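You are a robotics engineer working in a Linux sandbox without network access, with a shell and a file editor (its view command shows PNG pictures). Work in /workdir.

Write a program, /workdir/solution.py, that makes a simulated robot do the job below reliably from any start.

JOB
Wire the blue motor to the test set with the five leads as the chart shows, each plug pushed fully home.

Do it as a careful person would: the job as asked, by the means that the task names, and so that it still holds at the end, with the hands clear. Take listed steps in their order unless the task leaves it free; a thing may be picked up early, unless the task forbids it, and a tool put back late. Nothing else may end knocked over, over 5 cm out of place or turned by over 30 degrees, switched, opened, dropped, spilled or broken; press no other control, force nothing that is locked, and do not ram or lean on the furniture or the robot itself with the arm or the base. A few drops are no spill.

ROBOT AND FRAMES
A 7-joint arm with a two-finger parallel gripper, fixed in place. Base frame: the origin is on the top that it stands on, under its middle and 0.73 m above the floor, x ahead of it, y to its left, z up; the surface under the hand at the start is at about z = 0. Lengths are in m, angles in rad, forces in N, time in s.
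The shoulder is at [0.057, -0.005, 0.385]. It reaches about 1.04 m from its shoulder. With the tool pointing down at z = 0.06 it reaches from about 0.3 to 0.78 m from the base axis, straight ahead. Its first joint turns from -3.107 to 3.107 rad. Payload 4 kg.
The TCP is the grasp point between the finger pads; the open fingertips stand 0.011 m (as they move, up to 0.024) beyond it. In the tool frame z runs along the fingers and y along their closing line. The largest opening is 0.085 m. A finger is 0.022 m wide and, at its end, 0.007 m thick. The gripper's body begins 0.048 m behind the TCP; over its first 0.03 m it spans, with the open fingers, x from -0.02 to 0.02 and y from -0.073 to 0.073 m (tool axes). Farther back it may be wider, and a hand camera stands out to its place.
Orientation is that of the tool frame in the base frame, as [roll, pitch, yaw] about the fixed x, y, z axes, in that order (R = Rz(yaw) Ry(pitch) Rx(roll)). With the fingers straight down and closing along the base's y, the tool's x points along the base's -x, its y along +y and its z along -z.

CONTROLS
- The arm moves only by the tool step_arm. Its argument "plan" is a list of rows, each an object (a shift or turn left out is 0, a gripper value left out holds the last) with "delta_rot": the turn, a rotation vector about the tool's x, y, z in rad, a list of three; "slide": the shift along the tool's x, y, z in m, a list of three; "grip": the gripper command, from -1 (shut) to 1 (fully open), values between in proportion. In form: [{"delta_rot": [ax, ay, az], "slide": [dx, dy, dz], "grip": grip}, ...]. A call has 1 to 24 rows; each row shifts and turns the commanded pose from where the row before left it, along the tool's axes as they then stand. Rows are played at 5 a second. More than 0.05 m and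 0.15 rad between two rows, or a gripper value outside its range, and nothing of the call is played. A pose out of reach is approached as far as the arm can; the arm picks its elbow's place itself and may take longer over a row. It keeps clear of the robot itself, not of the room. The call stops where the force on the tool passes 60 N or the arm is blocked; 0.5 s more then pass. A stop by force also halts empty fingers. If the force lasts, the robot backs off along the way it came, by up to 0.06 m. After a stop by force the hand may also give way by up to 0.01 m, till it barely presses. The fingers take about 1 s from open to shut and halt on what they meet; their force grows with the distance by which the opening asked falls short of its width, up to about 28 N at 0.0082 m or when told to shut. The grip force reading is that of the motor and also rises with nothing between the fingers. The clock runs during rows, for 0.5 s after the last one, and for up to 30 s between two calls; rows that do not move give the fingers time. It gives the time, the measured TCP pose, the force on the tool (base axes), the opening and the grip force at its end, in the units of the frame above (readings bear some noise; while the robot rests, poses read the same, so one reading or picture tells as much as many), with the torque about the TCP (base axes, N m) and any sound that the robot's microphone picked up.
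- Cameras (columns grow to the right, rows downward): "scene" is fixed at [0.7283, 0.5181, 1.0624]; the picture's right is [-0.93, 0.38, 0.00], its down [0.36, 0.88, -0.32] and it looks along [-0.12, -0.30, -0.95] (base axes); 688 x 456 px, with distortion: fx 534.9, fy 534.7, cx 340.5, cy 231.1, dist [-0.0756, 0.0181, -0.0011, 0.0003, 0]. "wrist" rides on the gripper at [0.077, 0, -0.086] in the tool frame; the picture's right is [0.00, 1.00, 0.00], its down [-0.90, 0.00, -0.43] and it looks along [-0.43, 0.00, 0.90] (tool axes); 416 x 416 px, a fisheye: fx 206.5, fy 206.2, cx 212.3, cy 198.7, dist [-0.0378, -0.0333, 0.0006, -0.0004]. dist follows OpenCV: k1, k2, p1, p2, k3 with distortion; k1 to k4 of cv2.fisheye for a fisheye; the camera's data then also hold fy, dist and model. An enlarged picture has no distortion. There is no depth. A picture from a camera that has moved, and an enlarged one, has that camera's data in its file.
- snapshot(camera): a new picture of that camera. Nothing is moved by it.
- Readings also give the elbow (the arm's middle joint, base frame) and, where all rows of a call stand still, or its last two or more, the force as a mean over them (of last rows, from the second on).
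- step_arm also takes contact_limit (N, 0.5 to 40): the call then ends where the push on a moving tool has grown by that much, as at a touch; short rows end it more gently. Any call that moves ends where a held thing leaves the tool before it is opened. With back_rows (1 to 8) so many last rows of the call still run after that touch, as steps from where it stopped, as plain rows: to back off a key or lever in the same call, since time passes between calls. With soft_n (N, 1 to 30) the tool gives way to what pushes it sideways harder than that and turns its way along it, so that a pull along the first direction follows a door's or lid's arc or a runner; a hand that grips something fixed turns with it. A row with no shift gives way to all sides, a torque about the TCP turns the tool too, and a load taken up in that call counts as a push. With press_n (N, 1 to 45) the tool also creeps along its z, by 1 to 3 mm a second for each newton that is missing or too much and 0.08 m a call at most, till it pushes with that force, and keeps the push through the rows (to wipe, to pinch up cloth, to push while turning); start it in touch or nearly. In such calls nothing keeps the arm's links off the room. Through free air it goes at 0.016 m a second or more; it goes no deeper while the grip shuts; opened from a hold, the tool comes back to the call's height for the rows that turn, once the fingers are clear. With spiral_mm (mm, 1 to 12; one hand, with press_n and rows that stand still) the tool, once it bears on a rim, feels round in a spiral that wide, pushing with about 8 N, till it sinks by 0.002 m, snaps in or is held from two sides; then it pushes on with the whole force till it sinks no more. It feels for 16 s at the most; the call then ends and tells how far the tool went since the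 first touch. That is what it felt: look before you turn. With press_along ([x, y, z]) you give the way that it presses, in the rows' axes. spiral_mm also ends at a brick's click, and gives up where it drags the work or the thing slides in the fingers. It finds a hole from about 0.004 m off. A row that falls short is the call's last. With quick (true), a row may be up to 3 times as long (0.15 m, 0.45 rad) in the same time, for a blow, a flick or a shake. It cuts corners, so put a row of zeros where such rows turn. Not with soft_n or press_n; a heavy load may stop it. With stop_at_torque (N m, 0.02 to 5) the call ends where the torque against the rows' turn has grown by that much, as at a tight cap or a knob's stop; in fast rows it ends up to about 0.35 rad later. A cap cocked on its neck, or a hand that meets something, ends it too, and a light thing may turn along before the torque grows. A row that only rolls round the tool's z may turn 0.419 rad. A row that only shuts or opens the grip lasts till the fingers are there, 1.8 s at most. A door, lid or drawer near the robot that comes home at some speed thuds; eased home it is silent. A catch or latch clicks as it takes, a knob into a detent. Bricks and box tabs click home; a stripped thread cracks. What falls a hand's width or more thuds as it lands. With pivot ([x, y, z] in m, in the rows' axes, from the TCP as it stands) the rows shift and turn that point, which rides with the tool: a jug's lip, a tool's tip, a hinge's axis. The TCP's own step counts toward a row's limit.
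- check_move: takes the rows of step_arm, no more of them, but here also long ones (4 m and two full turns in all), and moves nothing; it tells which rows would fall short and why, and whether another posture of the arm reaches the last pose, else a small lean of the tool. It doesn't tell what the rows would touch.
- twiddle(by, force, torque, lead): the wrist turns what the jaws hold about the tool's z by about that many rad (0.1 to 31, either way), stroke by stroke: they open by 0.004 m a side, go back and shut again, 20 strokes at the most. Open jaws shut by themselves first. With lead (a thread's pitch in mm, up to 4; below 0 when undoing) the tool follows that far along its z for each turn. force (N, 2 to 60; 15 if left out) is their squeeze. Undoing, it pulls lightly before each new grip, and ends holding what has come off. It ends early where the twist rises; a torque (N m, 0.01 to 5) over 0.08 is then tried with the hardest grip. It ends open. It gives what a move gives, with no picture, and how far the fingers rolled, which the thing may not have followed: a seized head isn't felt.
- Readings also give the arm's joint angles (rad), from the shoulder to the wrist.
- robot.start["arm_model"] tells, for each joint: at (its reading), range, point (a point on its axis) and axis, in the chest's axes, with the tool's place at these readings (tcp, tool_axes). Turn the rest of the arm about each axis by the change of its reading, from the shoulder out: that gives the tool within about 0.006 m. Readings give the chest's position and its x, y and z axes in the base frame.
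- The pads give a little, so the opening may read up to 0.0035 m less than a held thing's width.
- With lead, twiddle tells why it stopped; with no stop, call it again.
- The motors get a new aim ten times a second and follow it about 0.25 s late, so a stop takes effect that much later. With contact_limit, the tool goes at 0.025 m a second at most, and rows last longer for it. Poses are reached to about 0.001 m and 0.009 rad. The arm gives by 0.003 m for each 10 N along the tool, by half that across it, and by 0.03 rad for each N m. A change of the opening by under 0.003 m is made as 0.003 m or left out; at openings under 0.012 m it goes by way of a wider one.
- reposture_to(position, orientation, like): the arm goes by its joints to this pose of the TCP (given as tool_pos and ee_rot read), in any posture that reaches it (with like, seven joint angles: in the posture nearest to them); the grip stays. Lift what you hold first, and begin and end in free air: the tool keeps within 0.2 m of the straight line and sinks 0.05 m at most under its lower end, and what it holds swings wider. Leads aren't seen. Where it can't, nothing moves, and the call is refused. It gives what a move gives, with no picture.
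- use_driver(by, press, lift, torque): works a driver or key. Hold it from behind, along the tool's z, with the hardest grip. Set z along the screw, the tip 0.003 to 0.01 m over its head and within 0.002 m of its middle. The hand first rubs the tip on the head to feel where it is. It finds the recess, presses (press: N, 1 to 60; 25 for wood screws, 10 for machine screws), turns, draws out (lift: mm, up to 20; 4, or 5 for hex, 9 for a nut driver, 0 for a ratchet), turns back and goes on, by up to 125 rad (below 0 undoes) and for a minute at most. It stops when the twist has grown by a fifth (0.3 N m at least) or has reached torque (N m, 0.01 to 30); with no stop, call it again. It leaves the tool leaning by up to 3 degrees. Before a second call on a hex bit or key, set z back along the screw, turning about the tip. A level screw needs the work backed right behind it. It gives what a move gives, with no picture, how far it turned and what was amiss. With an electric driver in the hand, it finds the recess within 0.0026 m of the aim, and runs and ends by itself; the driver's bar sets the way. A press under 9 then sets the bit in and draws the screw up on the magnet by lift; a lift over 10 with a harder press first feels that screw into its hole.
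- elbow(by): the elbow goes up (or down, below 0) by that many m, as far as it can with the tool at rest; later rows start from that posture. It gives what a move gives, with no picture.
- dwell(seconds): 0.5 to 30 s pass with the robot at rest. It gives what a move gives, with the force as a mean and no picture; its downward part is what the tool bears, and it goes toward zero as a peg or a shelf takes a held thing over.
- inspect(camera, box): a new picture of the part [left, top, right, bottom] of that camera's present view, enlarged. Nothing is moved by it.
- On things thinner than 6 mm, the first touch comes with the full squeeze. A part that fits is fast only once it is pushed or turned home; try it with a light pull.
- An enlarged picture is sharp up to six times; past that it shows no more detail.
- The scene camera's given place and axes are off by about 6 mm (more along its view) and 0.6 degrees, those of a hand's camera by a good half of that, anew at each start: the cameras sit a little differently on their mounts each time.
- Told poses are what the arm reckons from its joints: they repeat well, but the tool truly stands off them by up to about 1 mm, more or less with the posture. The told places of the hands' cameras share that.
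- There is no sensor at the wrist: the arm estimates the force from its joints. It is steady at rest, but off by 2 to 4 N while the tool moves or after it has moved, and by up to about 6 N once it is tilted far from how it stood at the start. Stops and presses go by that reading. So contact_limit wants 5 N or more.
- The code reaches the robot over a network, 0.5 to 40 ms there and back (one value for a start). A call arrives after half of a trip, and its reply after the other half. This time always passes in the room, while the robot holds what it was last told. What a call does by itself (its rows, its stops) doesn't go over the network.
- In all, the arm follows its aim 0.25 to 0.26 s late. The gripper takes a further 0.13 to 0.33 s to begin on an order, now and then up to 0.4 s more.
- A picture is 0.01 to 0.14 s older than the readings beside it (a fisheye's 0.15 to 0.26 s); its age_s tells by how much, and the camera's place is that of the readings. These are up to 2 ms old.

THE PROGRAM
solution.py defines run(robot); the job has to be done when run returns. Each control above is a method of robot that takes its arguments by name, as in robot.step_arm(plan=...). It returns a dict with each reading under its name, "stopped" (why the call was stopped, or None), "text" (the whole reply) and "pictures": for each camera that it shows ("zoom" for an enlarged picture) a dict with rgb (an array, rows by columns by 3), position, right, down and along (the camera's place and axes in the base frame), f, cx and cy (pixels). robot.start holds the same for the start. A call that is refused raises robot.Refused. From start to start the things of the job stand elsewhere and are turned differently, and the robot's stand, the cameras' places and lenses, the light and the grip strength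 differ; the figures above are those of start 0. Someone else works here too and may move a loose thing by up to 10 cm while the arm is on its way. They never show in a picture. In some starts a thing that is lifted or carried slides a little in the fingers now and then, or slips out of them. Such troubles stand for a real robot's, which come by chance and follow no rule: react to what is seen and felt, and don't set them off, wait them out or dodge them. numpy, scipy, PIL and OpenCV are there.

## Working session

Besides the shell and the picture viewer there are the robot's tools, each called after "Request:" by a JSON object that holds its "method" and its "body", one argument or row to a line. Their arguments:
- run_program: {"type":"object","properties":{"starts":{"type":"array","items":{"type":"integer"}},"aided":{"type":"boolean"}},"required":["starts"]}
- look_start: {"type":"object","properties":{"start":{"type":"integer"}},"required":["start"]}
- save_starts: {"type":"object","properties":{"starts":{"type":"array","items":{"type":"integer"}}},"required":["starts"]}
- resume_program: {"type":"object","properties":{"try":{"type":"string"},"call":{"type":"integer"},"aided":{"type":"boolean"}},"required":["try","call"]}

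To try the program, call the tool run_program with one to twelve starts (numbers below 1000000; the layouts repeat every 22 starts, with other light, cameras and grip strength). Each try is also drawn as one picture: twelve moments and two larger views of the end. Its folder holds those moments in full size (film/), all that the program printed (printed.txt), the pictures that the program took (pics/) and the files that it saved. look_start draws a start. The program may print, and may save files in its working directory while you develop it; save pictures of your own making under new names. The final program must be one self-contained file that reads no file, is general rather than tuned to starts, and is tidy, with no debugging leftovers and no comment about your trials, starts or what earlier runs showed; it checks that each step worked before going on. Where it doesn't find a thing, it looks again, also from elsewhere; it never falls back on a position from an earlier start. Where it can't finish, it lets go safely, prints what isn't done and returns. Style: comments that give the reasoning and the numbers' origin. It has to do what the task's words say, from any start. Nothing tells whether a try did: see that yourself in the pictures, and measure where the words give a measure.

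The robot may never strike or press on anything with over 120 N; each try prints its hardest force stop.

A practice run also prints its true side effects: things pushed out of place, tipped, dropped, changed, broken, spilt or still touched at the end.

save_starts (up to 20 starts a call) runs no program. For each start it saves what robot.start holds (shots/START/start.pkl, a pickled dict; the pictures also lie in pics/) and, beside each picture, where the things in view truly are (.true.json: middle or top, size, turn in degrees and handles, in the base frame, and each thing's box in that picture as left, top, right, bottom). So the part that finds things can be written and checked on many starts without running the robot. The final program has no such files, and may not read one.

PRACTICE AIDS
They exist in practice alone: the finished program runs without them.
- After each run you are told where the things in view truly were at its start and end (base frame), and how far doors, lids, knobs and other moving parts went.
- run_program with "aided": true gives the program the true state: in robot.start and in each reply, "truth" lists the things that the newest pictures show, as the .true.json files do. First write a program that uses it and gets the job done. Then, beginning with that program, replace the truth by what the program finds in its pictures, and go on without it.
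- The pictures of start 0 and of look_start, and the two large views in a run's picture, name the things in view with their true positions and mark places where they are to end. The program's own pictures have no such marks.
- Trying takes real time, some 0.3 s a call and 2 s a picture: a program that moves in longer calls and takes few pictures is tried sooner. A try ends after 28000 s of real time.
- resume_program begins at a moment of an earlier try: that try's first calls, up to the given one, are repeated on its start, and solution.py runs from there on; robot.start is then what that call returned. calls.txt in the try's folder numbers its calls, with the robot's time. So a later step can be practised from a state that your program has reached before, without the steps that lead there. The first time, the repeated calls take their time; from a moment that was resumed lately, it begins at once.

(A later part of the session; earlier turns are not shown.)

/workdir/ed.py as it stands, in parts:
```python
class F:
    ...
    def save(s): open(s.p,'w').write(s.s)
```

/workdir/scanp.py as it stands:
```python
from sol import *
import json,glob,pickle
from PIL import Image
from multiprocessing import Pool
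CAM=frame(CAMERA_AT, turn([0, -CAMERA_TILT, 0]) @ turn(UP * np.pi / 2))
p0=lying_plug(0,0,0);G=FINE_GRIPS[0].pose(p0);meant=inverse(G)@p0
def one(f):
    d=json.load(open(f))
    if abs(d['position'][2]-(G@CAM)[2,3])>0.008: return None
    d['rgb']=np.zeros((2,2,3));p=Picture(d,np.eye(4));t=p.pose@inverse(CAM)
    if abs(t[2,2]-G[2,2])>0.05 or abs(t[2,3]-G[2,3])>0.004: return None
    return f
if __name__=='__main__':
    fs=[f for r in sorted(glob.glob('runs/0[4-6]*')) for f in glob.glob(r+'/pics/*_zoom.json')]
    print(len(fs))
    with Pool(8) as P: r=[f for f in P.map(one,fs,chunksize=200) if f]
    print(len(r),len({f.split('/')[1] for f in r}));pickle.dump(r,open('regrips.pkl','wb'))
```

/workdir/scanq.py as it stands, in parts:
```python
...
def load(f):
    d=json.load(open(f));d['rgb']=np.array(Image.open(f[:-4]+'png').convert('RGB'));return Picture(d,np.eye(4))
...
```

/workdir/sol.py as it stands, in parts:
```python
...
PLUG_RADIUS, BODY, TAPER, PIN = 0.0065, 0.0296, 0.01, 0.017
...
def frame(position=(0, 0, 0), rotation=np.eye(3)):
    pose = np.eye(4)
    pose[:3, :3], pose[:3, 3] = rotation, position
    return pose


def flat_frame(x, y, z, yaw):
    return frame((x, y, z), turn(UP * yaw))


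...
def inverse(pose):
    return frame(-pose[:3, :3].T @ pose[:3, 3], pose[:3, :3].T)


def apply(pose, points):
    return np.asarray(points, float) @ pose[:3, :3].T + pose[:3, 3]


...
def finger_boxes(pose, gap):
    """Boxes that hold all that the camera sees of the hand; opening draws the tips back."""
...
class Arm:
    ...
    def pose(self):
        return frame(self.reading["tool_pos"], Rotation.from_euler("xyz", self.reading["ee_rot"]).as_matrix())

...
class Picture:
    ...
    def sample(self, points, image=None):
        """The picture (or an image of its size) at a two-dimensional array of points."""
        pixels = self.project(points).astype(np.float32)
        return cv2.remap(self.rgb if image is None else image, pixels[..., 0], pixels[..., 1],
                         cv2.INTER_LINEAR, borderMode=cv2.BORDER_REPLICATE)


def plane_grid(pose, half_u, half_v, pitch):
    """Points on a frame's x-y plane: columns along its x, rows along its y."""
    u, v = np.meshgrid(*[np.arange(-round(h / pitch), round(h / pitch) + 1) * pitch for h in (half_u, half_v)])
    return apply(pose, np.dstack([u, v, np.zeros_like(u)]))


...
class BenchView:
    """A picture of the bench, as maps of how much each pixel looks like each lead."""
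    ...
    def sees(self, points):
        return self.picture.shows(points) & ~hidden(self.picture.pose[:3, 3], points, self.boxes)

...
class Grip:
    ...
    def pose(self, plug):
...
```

View /workdir/v/m.png

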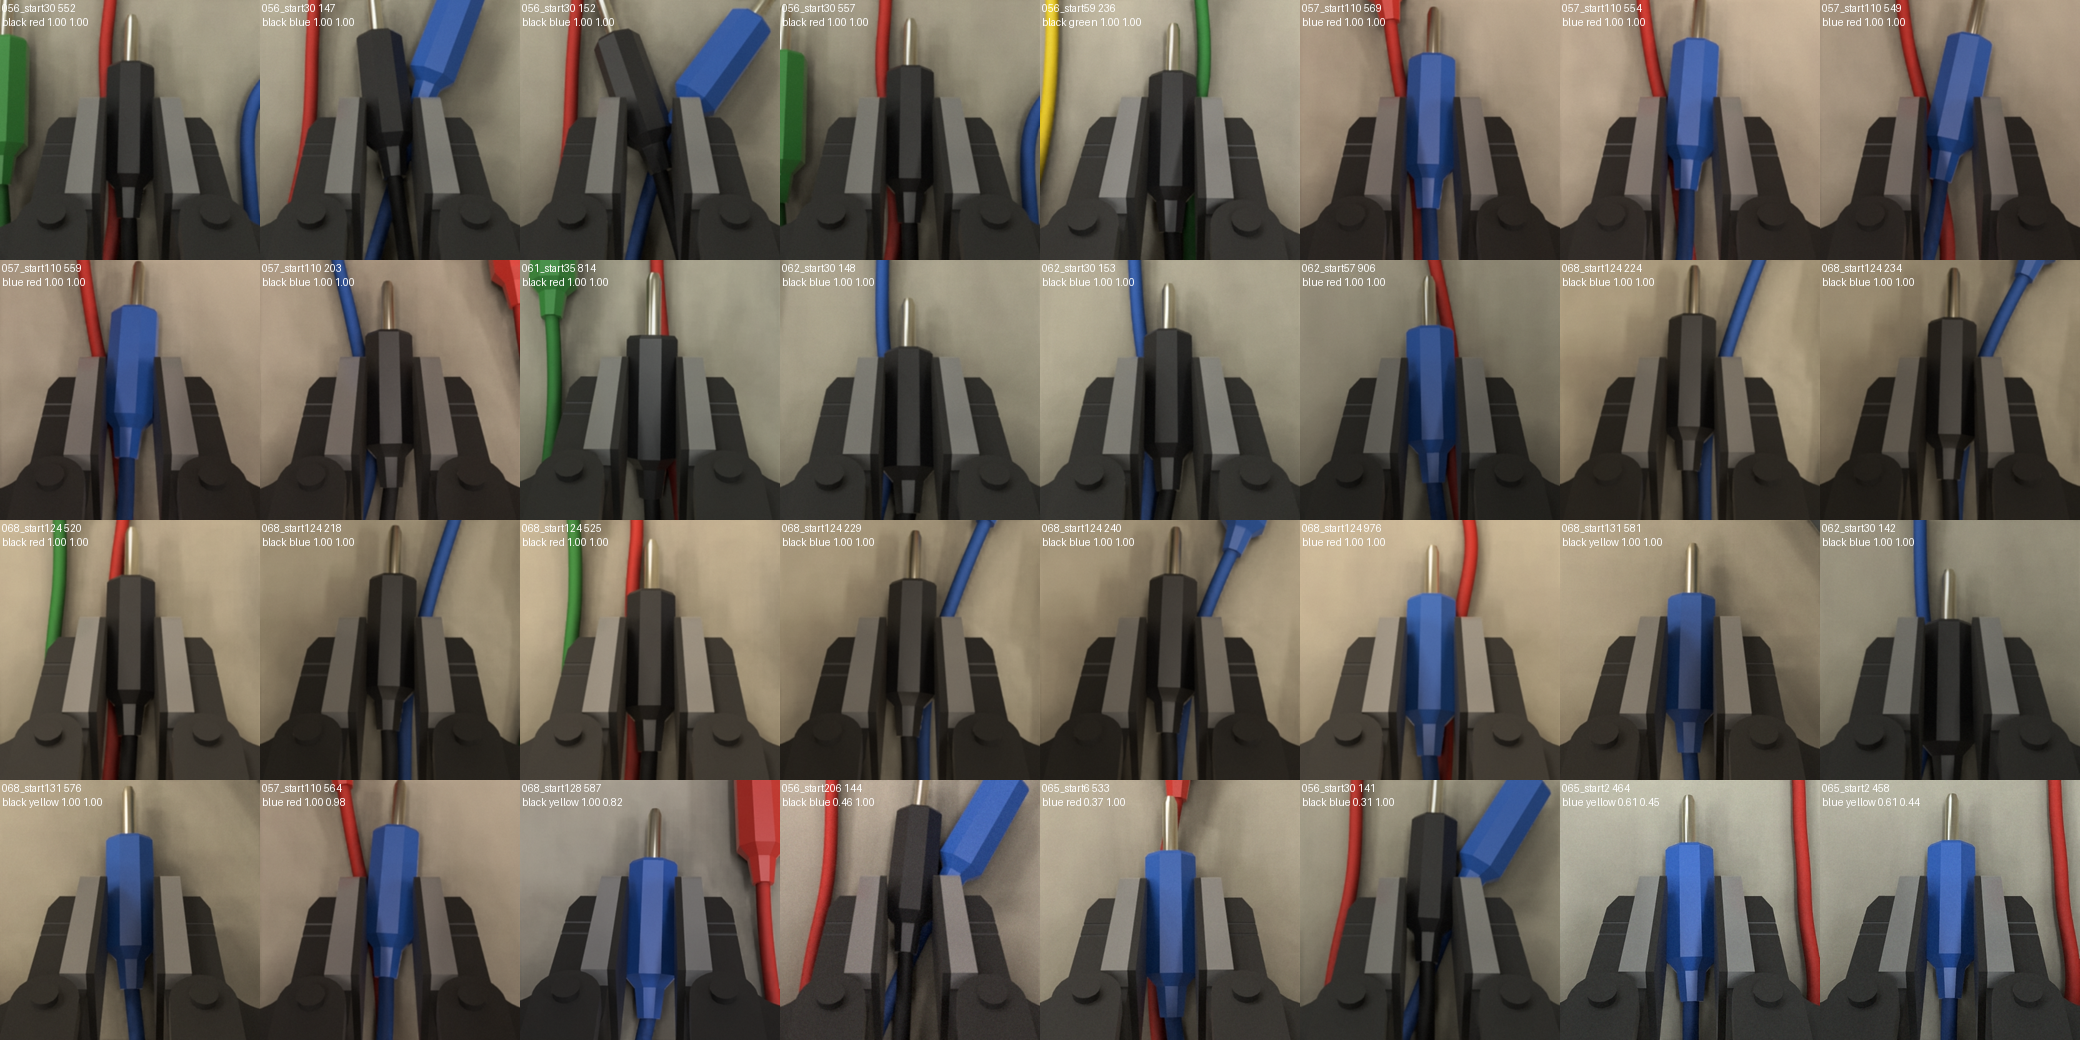

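```bash
cd /workdir; for r in 056_start30 056_start59 057_start110 061_start35 062_start30 062_start57 056_start206 065_start6; do echo "## $r"; [ -f runs/$r/log.txt ] && awk '/^[0-9]/{n=$1} /^DBG/{ if ($2=="rough"||$2=="slip"||$2=="TROUBLE"||$2=="====="&&$3=="END") {printf "[%s] ", n; $1=""; print}}' runs/$r/log.txt | cut -c1-150 | tr '\n' ';' | sed 's/  */ /g' | cut -c1-1500; echo; done
```

```text
## 056_start30
[97] rough [0.015, 0.018, 0.349, 0.0, 0.0, 0.0] [[0.22, -0.21], [0.22, -0.21], [0.11, -0.13]];[119] slip 11.9;[124] slip 4.7;[129] slip 0.6;[136] TROUBLE the plug has slid in the fingers;[162] rough [0.0, 0.013, 0.611, 0.0, 0.0, 0.0] [[0.15, -0.14], [0.09, -0.12], [0.08, -0.16]];[197] rough [0.023, 0.018, 0.0, 0.0, 1.0, 0.004] [[0.04, -0.18], [0.04, -0.18], [0.12, -0.15]];[208] TROUBLE the fingers landed on something;[233] rough [0.015, 0.018, 0.0, 0.0, 0.0, 0.004] [[0.04, -0.18], [0.04, -0.18], [0.12, -0.15]];[245] TROUBLE the fingers landed on something;[268] rough [0.023, 0.018, 0.0, 0.0, 0.0, 0.004] [[0.04, -0.18], [0.04, -0.18], [0.12, -0.15]];[277] TROUBLE the fingers landed on something;[300] rough [0.008, 0.018, 0.0, 0.0, 0.0, 0.004] [[0.04, -0.18], [0.04, -0.18], [0.08, -0.13]];[310] TROUBLE the fingers landed on something;[333] rough [0.015, 0.018, 0.0, 0.0, 1.0, 0.004] [[0.04, -0.18], [0.04, -0.18], [0.12, -0.15]];[343] TROUBLE the fingers landed on something;[379] rough [0.0, 0.013, 0.349, 0.0, 0.0, 0.0] [[-0.51, -0.2], [-0.46, -0.21], [-0.43, -0.15]];[462] rough [0.0, 0.013, 0.0, 0.0, 0.0, 0.0] [[0.06, -0.22], [0.03, -0.17], [0.08, -0.13]];[484] rough [0.015, 0.018, 0.0, 0.0, 0.0, 0.004] [[0.08, -0.14], [0.08, -0.14], [0.08, -0.11]];[502] slip 4.3;[507] slip 3.0;[739] rough [0.015, 0.018, 0.0, 0.0, 0.0, 0.0] [[0.09, -0.2], [0.09, -0.2], [0.08, -0.14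]];[760] slip 6.8;[765] slip 7.1;[770] slip 8.8;[775] slip 10.0;[780] slip 5.7;[780] TROUBLE the cable keeps drawing

## 056_start59
[152] rough [0.008, 0.018, 0.349, -0.209, 0.0, 0.0] [[0.16, -0.18], [0.16, -0.18], [0.09, -0.1]];[171] TROUBLE the fingers landed on something;[186] rough [0.023, 0.018, 0.175, 0.0, 0.0, 0.004] [[0.09, -0.1], [0.09, -0.1], [0.07, -0.06]];[204] slip 1.2;[248] rough [0.015, 0.018, 0.349, 0.0, 0.0, 0.0] [[-0.44, -0.3], [-0.44, -0.3], [-0.45, -0.2]];[266] slip 1.6;[447] rough [0.015, 0.018, 0.349, 0.209, 0.0, 0.0] [[0.07, -0.2], [0.07, -0.2], [0.06, -0.11]];[468] TROUBLE the fingers landed on something;[483] rough [0.015, 0.018, 0.175, 0.0, 0.0, 0.004] [[0.06, -0.12], [0.06, -0.12], [0.04, -0.12]];[500] slip -2.8;[534] rough [0.008, 0.018, 0.0, 0.209, 0.0, 0.0] [[-0.4, -0.07], [-0.4, -0.07], [-0.45, -0.08]];[555] slip 0.4;[771] ===== END 10 t 1078.0 real 1448;

## 057_start110

## 061_start35
[304] rough [0.015, 0.018, 0.349, 0.209, 0.0, 0.0] [[0.22, -0.28], [0.22, -0.28], [0.26, -0.24]];[323] slip 0.4;[362] TROUBLE there is no way to get at the black plug;[426] rough [0.015, 0.018, 0.175, 0.0, 0.0, 0.004] [[0.08, -0.06], [0.08, -0.06], [0.07, -0.1]];[445] TROUBLE the fingers landed on something;[459] rough [0.015, 0.018, 0.0, 0.0, 0.0, 0.004] [[0.07, -0.11], [0.07, -0.11], [0.05, -0.14]];[480] slip 0.8;[513] rough [0.015, 0.018, 0.0, 0.0, 0.0, 0.0] [[-0.35, -0.02], [-0.35, -0.02], [-0.42, -0.08]];[541] rough [0.015, 0.018, 0.0, 0.0, 0.0, 0.0] [[-0.4, -0.02], [-0.4, -0.02], [-0.45, -0.08]];[569] rough [0.015, 0.018, 0.0, 0.0, 0.0, 0.0] [[-0.43, -0.05], [-0.43, -0.05], [-0.47, -0.07]];[595] rough [0.015, 0.018, 0.0, 0.0, 0.0, 0.0] [[-0.45, -0.05], [-0.45, -0.05], [-0.46, -0.07]];[622] rough [0.015, 0.018, 0.0, 0.0, 0.0, 0.0] [[-0.45, -0.05], [-0.45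, -0.05], [-0.47, -0.07]];[649] rough [0.015, 0.018, 0.0, 0.0, 0.0, 0.0] [[-0.45, -0.05], [-0.45, -0.05], [-0.46, -0.07]];[675] rough [0.015, 0.018, 0.0, 0.0, 0.0, 0.0] [[-0.45, -0.06], [-0.45, -0.06], [-0.44, -0.08]];[734] rough [0.023, 0.018, 0.0, 0.0, 0.0, 0.004] [[0.06, -0.06], [0.06, -0.06], [0.08, -0.11]];[755] slip -0.9;[790] rough [0.015, 0.018, 0.0, 0.0, 0.0, 0.0] [[-0.35, -0.04], [-0.35, -0.04], [-0.43, -0.07]];[820] rough [0.015, 0.018, 0.0, 0.0, 0.0, 0.0] [[-0.43, -0.06], [-0.43, -0.06], [-0.47, -0.07]];[846] rough [0.015, 0.018, 0.0, 0.0, 0.0, 0.0] [[-0.45, -0.06], [-0.45, -0.06], [-0.45, -0.08]];[875] rough 

## 062_start30
[98] rough [0.015, 0.018, 0.349, 0.0, 0.0, 0.0] [[0.22, -0.21], [0.22, -0.21], [0.09, -0.16]];[119] slip -6.7;[124] slip -3.8;[129] slip 1.2;[167] rough [0.015, 0.018, 0.349, 0.209, 1.0, 0.0] [[-0.33, -0.18], [-0.33, -0.18], [-0.33, -0.14]];[402] rough [0.023, 0.018, 0.349, 0.0, 0.0, 0.0] [[-0.51, -0.12], [-0.51, -0.12], [-0.51, -0.1]];[423] slip 0.9;[501] rough [0.008, 0.018, 0.349, 0.0, 0.0, 0.0] [[-0.47, -0.24], [-0.47, -0.24], [-0.44, -0.15]];[522] slip 2.1;[601] rough [0.015, 0.018, 0.0, 0.209, 0.0, 0.0] [[-0.4, -0.22], [-0.4, -0.22], [-0.39, -0.14]];[673] rough [0.008, 0.018, 0.0, 0.0, 0.0, 0.0] [[-0.39, -0.14], [-0.39, -0.14], [-0.41, -0.1]];[693] slip -13.8;[698] slip -7.5;[703] slip 7.0;[707] TROUBLE the fingers didn't get the lead alone;[734] rough [0.015, 0.018, 0.0, 0.0, 0.0, 0.0] [[-0.37, -0.1], [-0.37, -0.1], [-0.4, -0.1]];[782] rough [0.023, 0.018, 0.0, 0.0, 0.0, 0.0] [[-0.4, -0.13], [-0.4, -0.13], [-0.39, -0.11]];[802] slip 5.7;[807] slip 7.7;[812] slip 8.9;[817] slip 8.9;[822] slip -2.9;[822] TROUBLE the cable keeps drawing the plug out of the pads;[849] rough [0.015, 0.018, 0.0, 0.0, 0.0, 0.0] [[-0.42, -0.12], [-0.42, -0.12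], [-0.42, -0.1]];[877] rough [0.008, 0.018, 0.0, 0.0, 0.0, 0.0] [[-0.41, -0.1], [-0.41, -0.1], [-0.42, -0.12]];[896] slip -5.8;[901] slip -3.6;[906] slip -2.1;[910] TROUBLE the arm stopped: its elbow is at the wall;[973] ===== END 10 t 1392.2 real 1879;

## 062_start57
[437] rough [0.023, 0.018, 0.349, 0.0, 0.0, 0.0] [[0.2, -0.28], [0.2, -0.28], [0.26, -0.31]];[457] slip 9.9;[462] slip 10.7;[467] slip 6.1;[472] slip -7.1;[477] slip -1.4;[511] rough [0.015, 0.018, 0.0, 0.0, 0.0, 0.004] [[-0.29, -0.11], [-0.29, -0.11], [-0.42, -0.08]];[529] slip 1.1;[683] TROUBLE the arm stopped: stopped in row 5: the held thing left the tool; the commanded pose is now the measured one;[738] rough [0.023, 0.018, 0.175, 0.0, 0.0, 0.0] [[-0.5, -0.2], [-0.5, -0.2], [-0.54, -0.1]];[827] rough [0.015, 0.018, 0.349, 0.0, 0.0, 0.0] [[0.11, -0.14], [0.11, -0.14], [0.07, -0.13]];[845] slip 3.1;[846] TROUBLE the arm stopped: stopped in row 7: the held thing left the tool; the commanded pose is now the measured one;[1042] ===== END 10 t 1477.3 real 1700;

## 056_start206
[101] rough [0.015, 0.018, 0.349, 0.0, 0.0, 0.0] [[0.2, -0.21], [0.2, -0.21], [0.09, -0.13]];[122] slip 3.0;[129] TROUBLE the plug has slid in the fingers;[210] rough [0.0, 0.013, 0.0, 0.0, 0.0, 0.0] [[-0.45, -0.2], [-0.4, -0.2], [-0.41, -0.16]];[233] rough [0.015, 0.018, 0.0, 0.0, 0.0, 0.004] [[-0.47, -0.13], [-0.47, -0.13], [-0.44, -0.15]];[252] TROUBLE the fingers didn't get the lead alone;[555] rough [0.015, 0.018, 0.0, 0.209, 1.0, 0.0] [[-0.46, -0.22], [-0.46, -0.22], [-0.3, -0.1]];[676] TROUBLE no loose blue plug is to be seen;[783] TROUBLE there is no way to get at the blue plug;[973] rough [0.015, 0.018, 0.0, 0.0, 0.0, 0.0] [[-0.23, -0.1], [-0.23, -0.1], [-0.33, -0.12]];[983] TROUBLE the fingers landed on something;[1005] rough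 [0.015, 0.018, 0.0, 0.0, 0.0, 0.0] [[-0.2, -0.09], [-0.2, -0.09], [-0.28, -0.09]];[1027] slip 8.3;[1032] slip 9.8;[1037] slip 11.1;[1042] slip 10.3;[1047] slip 6.5;[1047] TROUBLE the cable keeps drawing the plug out of the pads;[1103] ===== END 10 t 1693.8 real 2018;

## 065_start6
[176] rough [0.015, 0.018, 0.0, 0.0, 0.0, 0.004] [[-0.37, -0.11], [-0.37, -0.11], [-0.37, -0.06]];[195] TROUBLE the fingers landed on something;[208] rough [0.015, 0.018, 0.0, 0.0, 0.0, 0.004] [[-0.38, -0.06], [-0.38, -0.06], [-0.36, -0.08]];[227] slip 1.4;[462] rough [0.023, 0.018, 0.175, 0.0, 0.0, 0.004] [[0.12, -0.15], [0.12, -0.15], [0.1, -0.11]];[482] slip -0.1;[530] rough [0.0, 0.013, 0.0, 0.0, 0.0, 0.0] [[-0.45, -0.11], [-0.35, -0.12], [-0.39, -0.09]];[696] ===== END 10 t 1053.6 real 1615;
```

```bash
cd /workdir; python - <<'E'
import glob
from PIL import Image, ImageDraw
cases=[('068_start124',218),('068_start124',520),('068_start124',976),('056_start59',236),('061_start35',814),('062_start57',906),('065_start6',533),('057_start110',203)]
W=250
m=Image.new('RGB',(6*W,len(cases)*W))
for j,(r,n) in enumerate(cases):
    fs=sorted(glob.glob(f'/workdir/runs/{r}/pics/*.png'),key=lambda f:int(f.split('/')[-1].split('_')[0]))
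    k=[i for i,f in enumerate(fs) if int(f.split('/')[-1].split('_')[0])==n][0]
    for i,f in enumerate(fs[k-3:k+3]):
        x=Image.open(f).convert('RGB');x.thumbnail((W,W));ImageDraw.Draw(x).text((4,4),r+' '+f.split('/')[-1],fill=(255,255,0));m.paste(x,(W*i,W*j))
m.save('/workdir/v/m.png')
E
```

```text
(no output)
```

View /workdir/v/m.png

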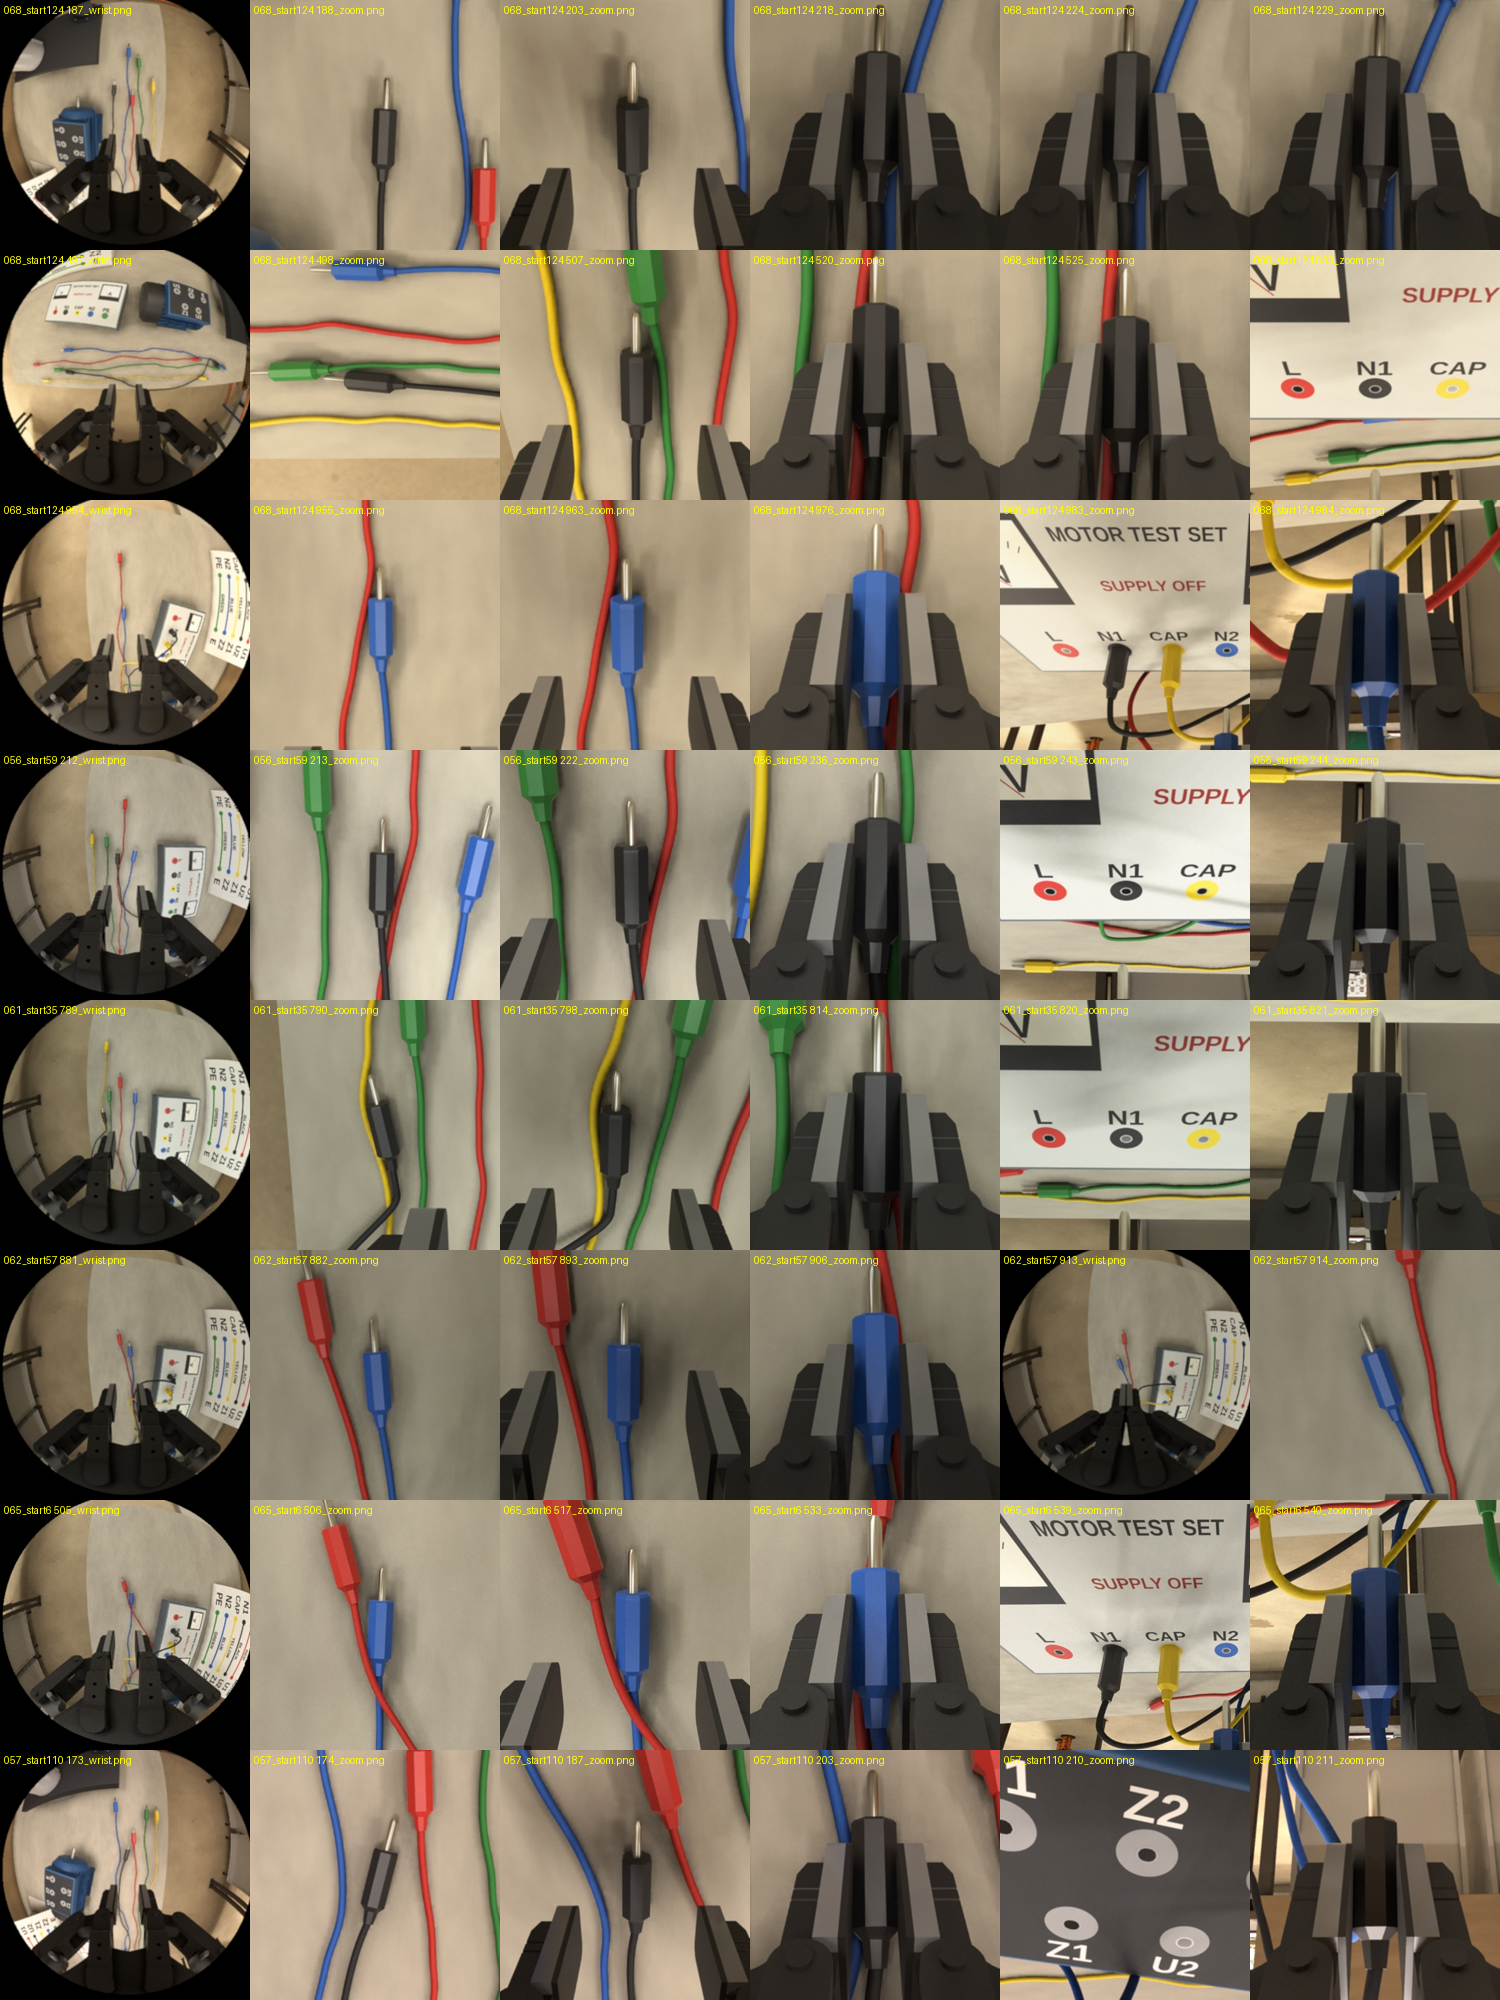

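```bash
cd /workdir; cat > scanr.py <<'E'
from scanq import *
cases=[('068_start124',187,218),('068_start124',497,520),('068_start124',954,976),('056_start59',212,236),('061_start35',789,814),('062_start57',881,906),('065_start6',505,533),('057_start110',173,203)]
W=300;m=Image.new('RGB',(6*W,4*W))
for j,(r,a,b) in enumerate(cases):
    w=load(f'runs/{r}/pics/{a:03d}_wrist.json');z=load(f'runs/{r}/pics/{b:03d}_zoom.json')
    plug=z.pose@inverse(CAM)@meant;t=w.pose@inverse(CAM)
    centre=w.pose[:3,3]*(1,1,0)
    v=BenchView(w,centre,0.36,flat_frame(0,5,0,0),finger_boxes(t,0.028))
    g=plane_grid(frame((*plug[:2,3],PLUG_RADIUS)),0.1,0.1,0.002)
    rgb=w.sample(g);sol=np.max([w.sample(g,v.solid[c]) for c in v.solid],0)
    ims=[rgb,np.dstack([sol*255]*3),np.dstack([(sol>=0.4)*255,(sol>=0.15)*255,(~v.sees(g))*160])]
    for i,im in enumerate(ims):
        x=Image.fromarray(np.clip(im,0,255).astype(np.uint8)).resize((W,W),Image.NEAREST);D=ImageDraw.Draw(x)
        P=(apply(plug,[(0,0,PIN),(0,0,-BODY)])[:,:2]-plug[:2,3]+0.101)/0.202*W
        D.line([tuple(P[0]),tuple(P[1])],fill=(255,0,255),width=2);D.text((2,2),f'{r} {a}',fill=(0,255,255))
        m.paste(x,(W*(i+3*(j%2)),W*(j//2)))
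m.save('v/m.png')
E
python scanr.py
```

```text
(no output)
```

View /workdir/v/m.png

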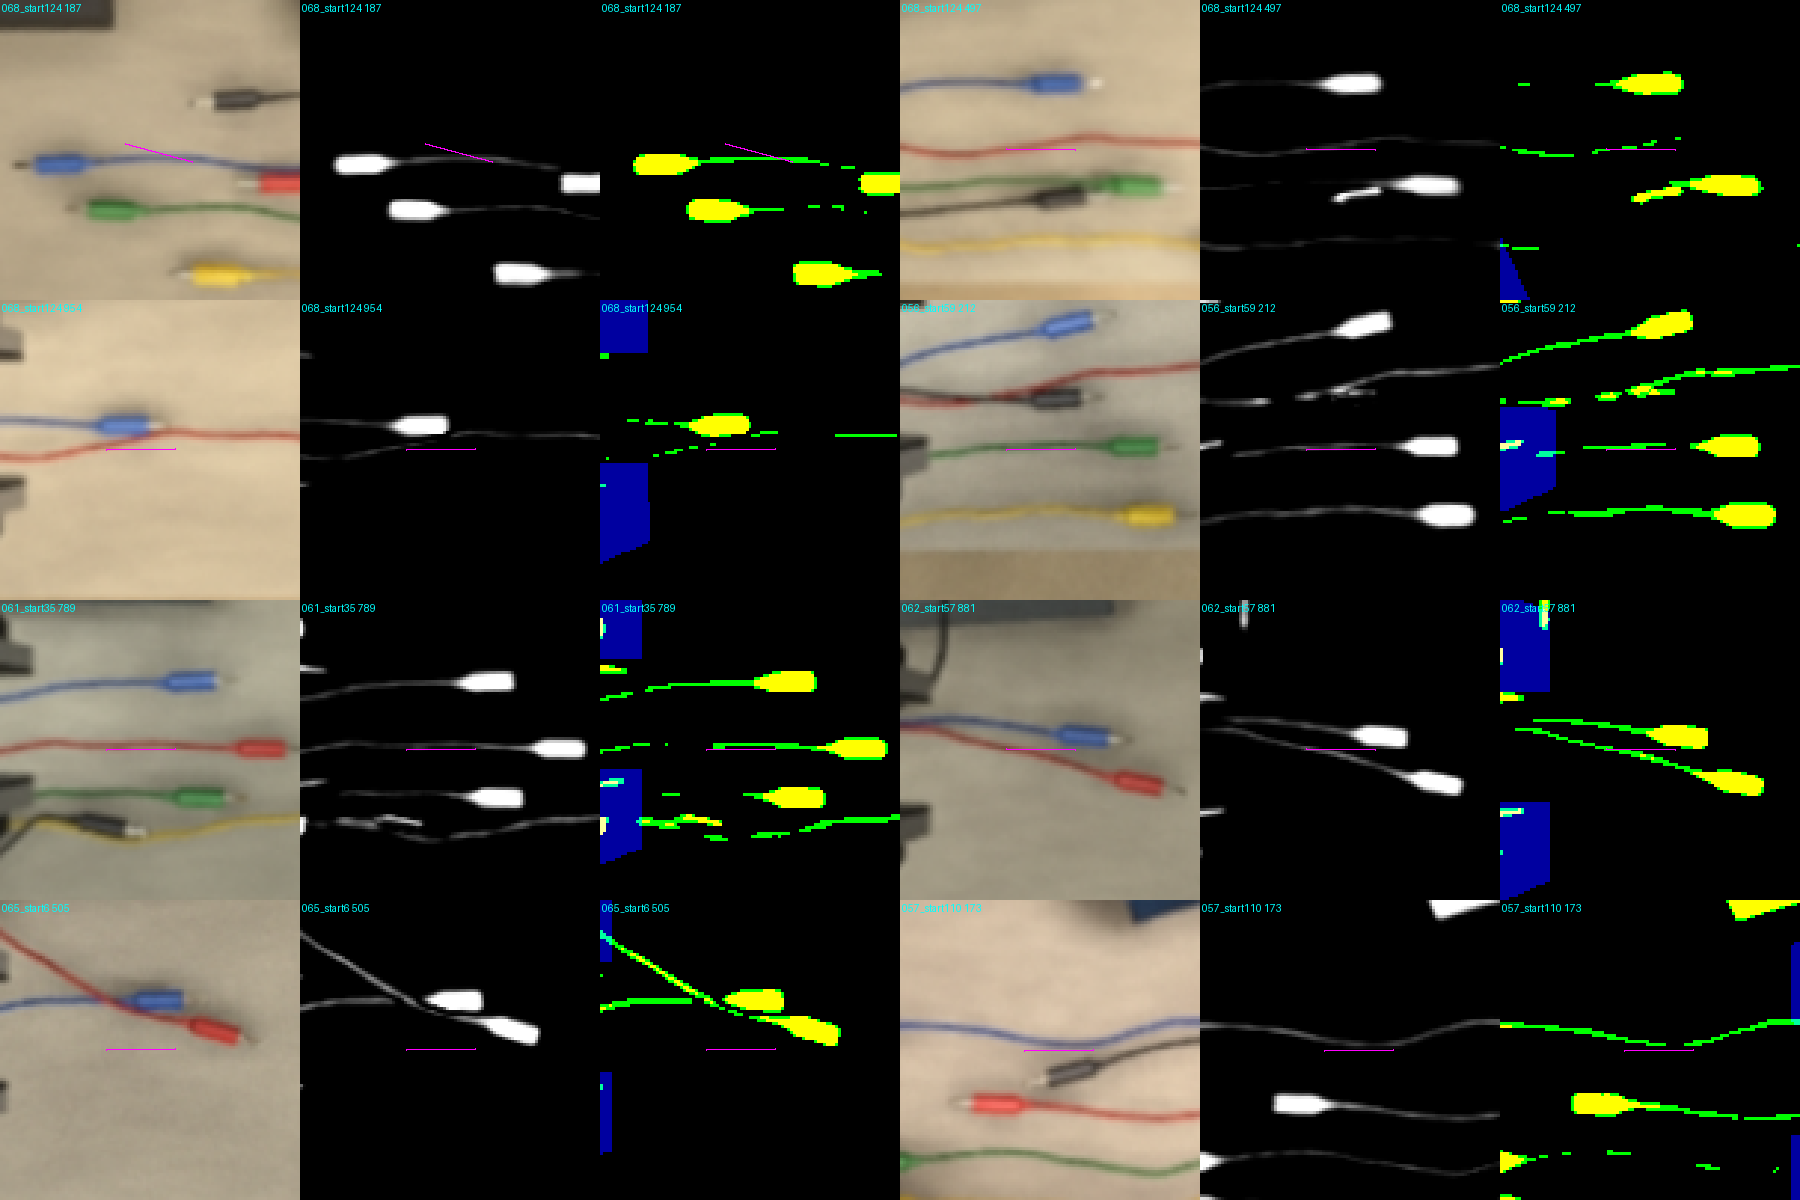

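```bash
cd /workdir; cat > scans.py <<'E'
from scanq import *
import sys
def overviews(r):
    fs=sorted(glob.glob(r+'/pics/*_wrist.json'),key=lambda f:int(f.split('/')[-1].split('_')[0]))
    for f in fs:
        d=json.load(open(f))
        if abs(d['position'][2]-0.38)<0.003 and abs(d['along'][2]+0.966)<0.01: yield f
def view(f):
    w=load(f);t=w.pose@inverse(CAM);centre=w.pose[:3,3]*(1,1,0)
    return w,BenchView(w,centre,0.36,flat_frame(0,5,0,0),finger_boxes(t,0.028)),centre
def traces(w,centre):
    width = 2 * round(0.012 * w.focal[0] / np.linalg.norm(w.pose[:3, 3] - centre)) + 1
    logs=np.log(cv2.GaussianBlur(w.rgb,(0,0),0.6)+4)
    dips=cv2.morphologyEx(logs,cv2.MORPH_BLACKHAT,cv2.getStructuringElement(cv2.MORPH_ELLIPSE,(width,width)))
    return dips
if __name__=='__main__':
    runs=sorted(glob.glob('runs/068*'))
    W=330;m=Image.new('RGB',(6*W,6*W))
    for j,r in enumerate(runs):
        f=next(overviews(r));w,v,c=view(f)
        g=plane_grid(frame((*c[:2],PLUG_RADIUS)),0.16,0.16,0.001)
        sol=np.max([w.sample(g,v.solid[k]) for k in v.solid],0);d=w.sample(g,traces(w,c))
        ims=[w.sample(g),np.dstack([(sol>=0.4)*255,(sol>=0.15)*255,(~v.sees(g))*160]),255-d*500]
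        for i,im in enumerate(ims):
            x=Image.fromarray(np.clip(im,0,255).astype(np.uint8)).resize((W,W),Image.NEAREST);ImageDraw.Draw(x).text((2,2),r[5:],fill=(0,255,255))
            m.paste(x,(W*(i+3*(j%2)),W*(j//2)))
    m.save('v/m.png')
E
python scans.py
```

```text
(no output)
```

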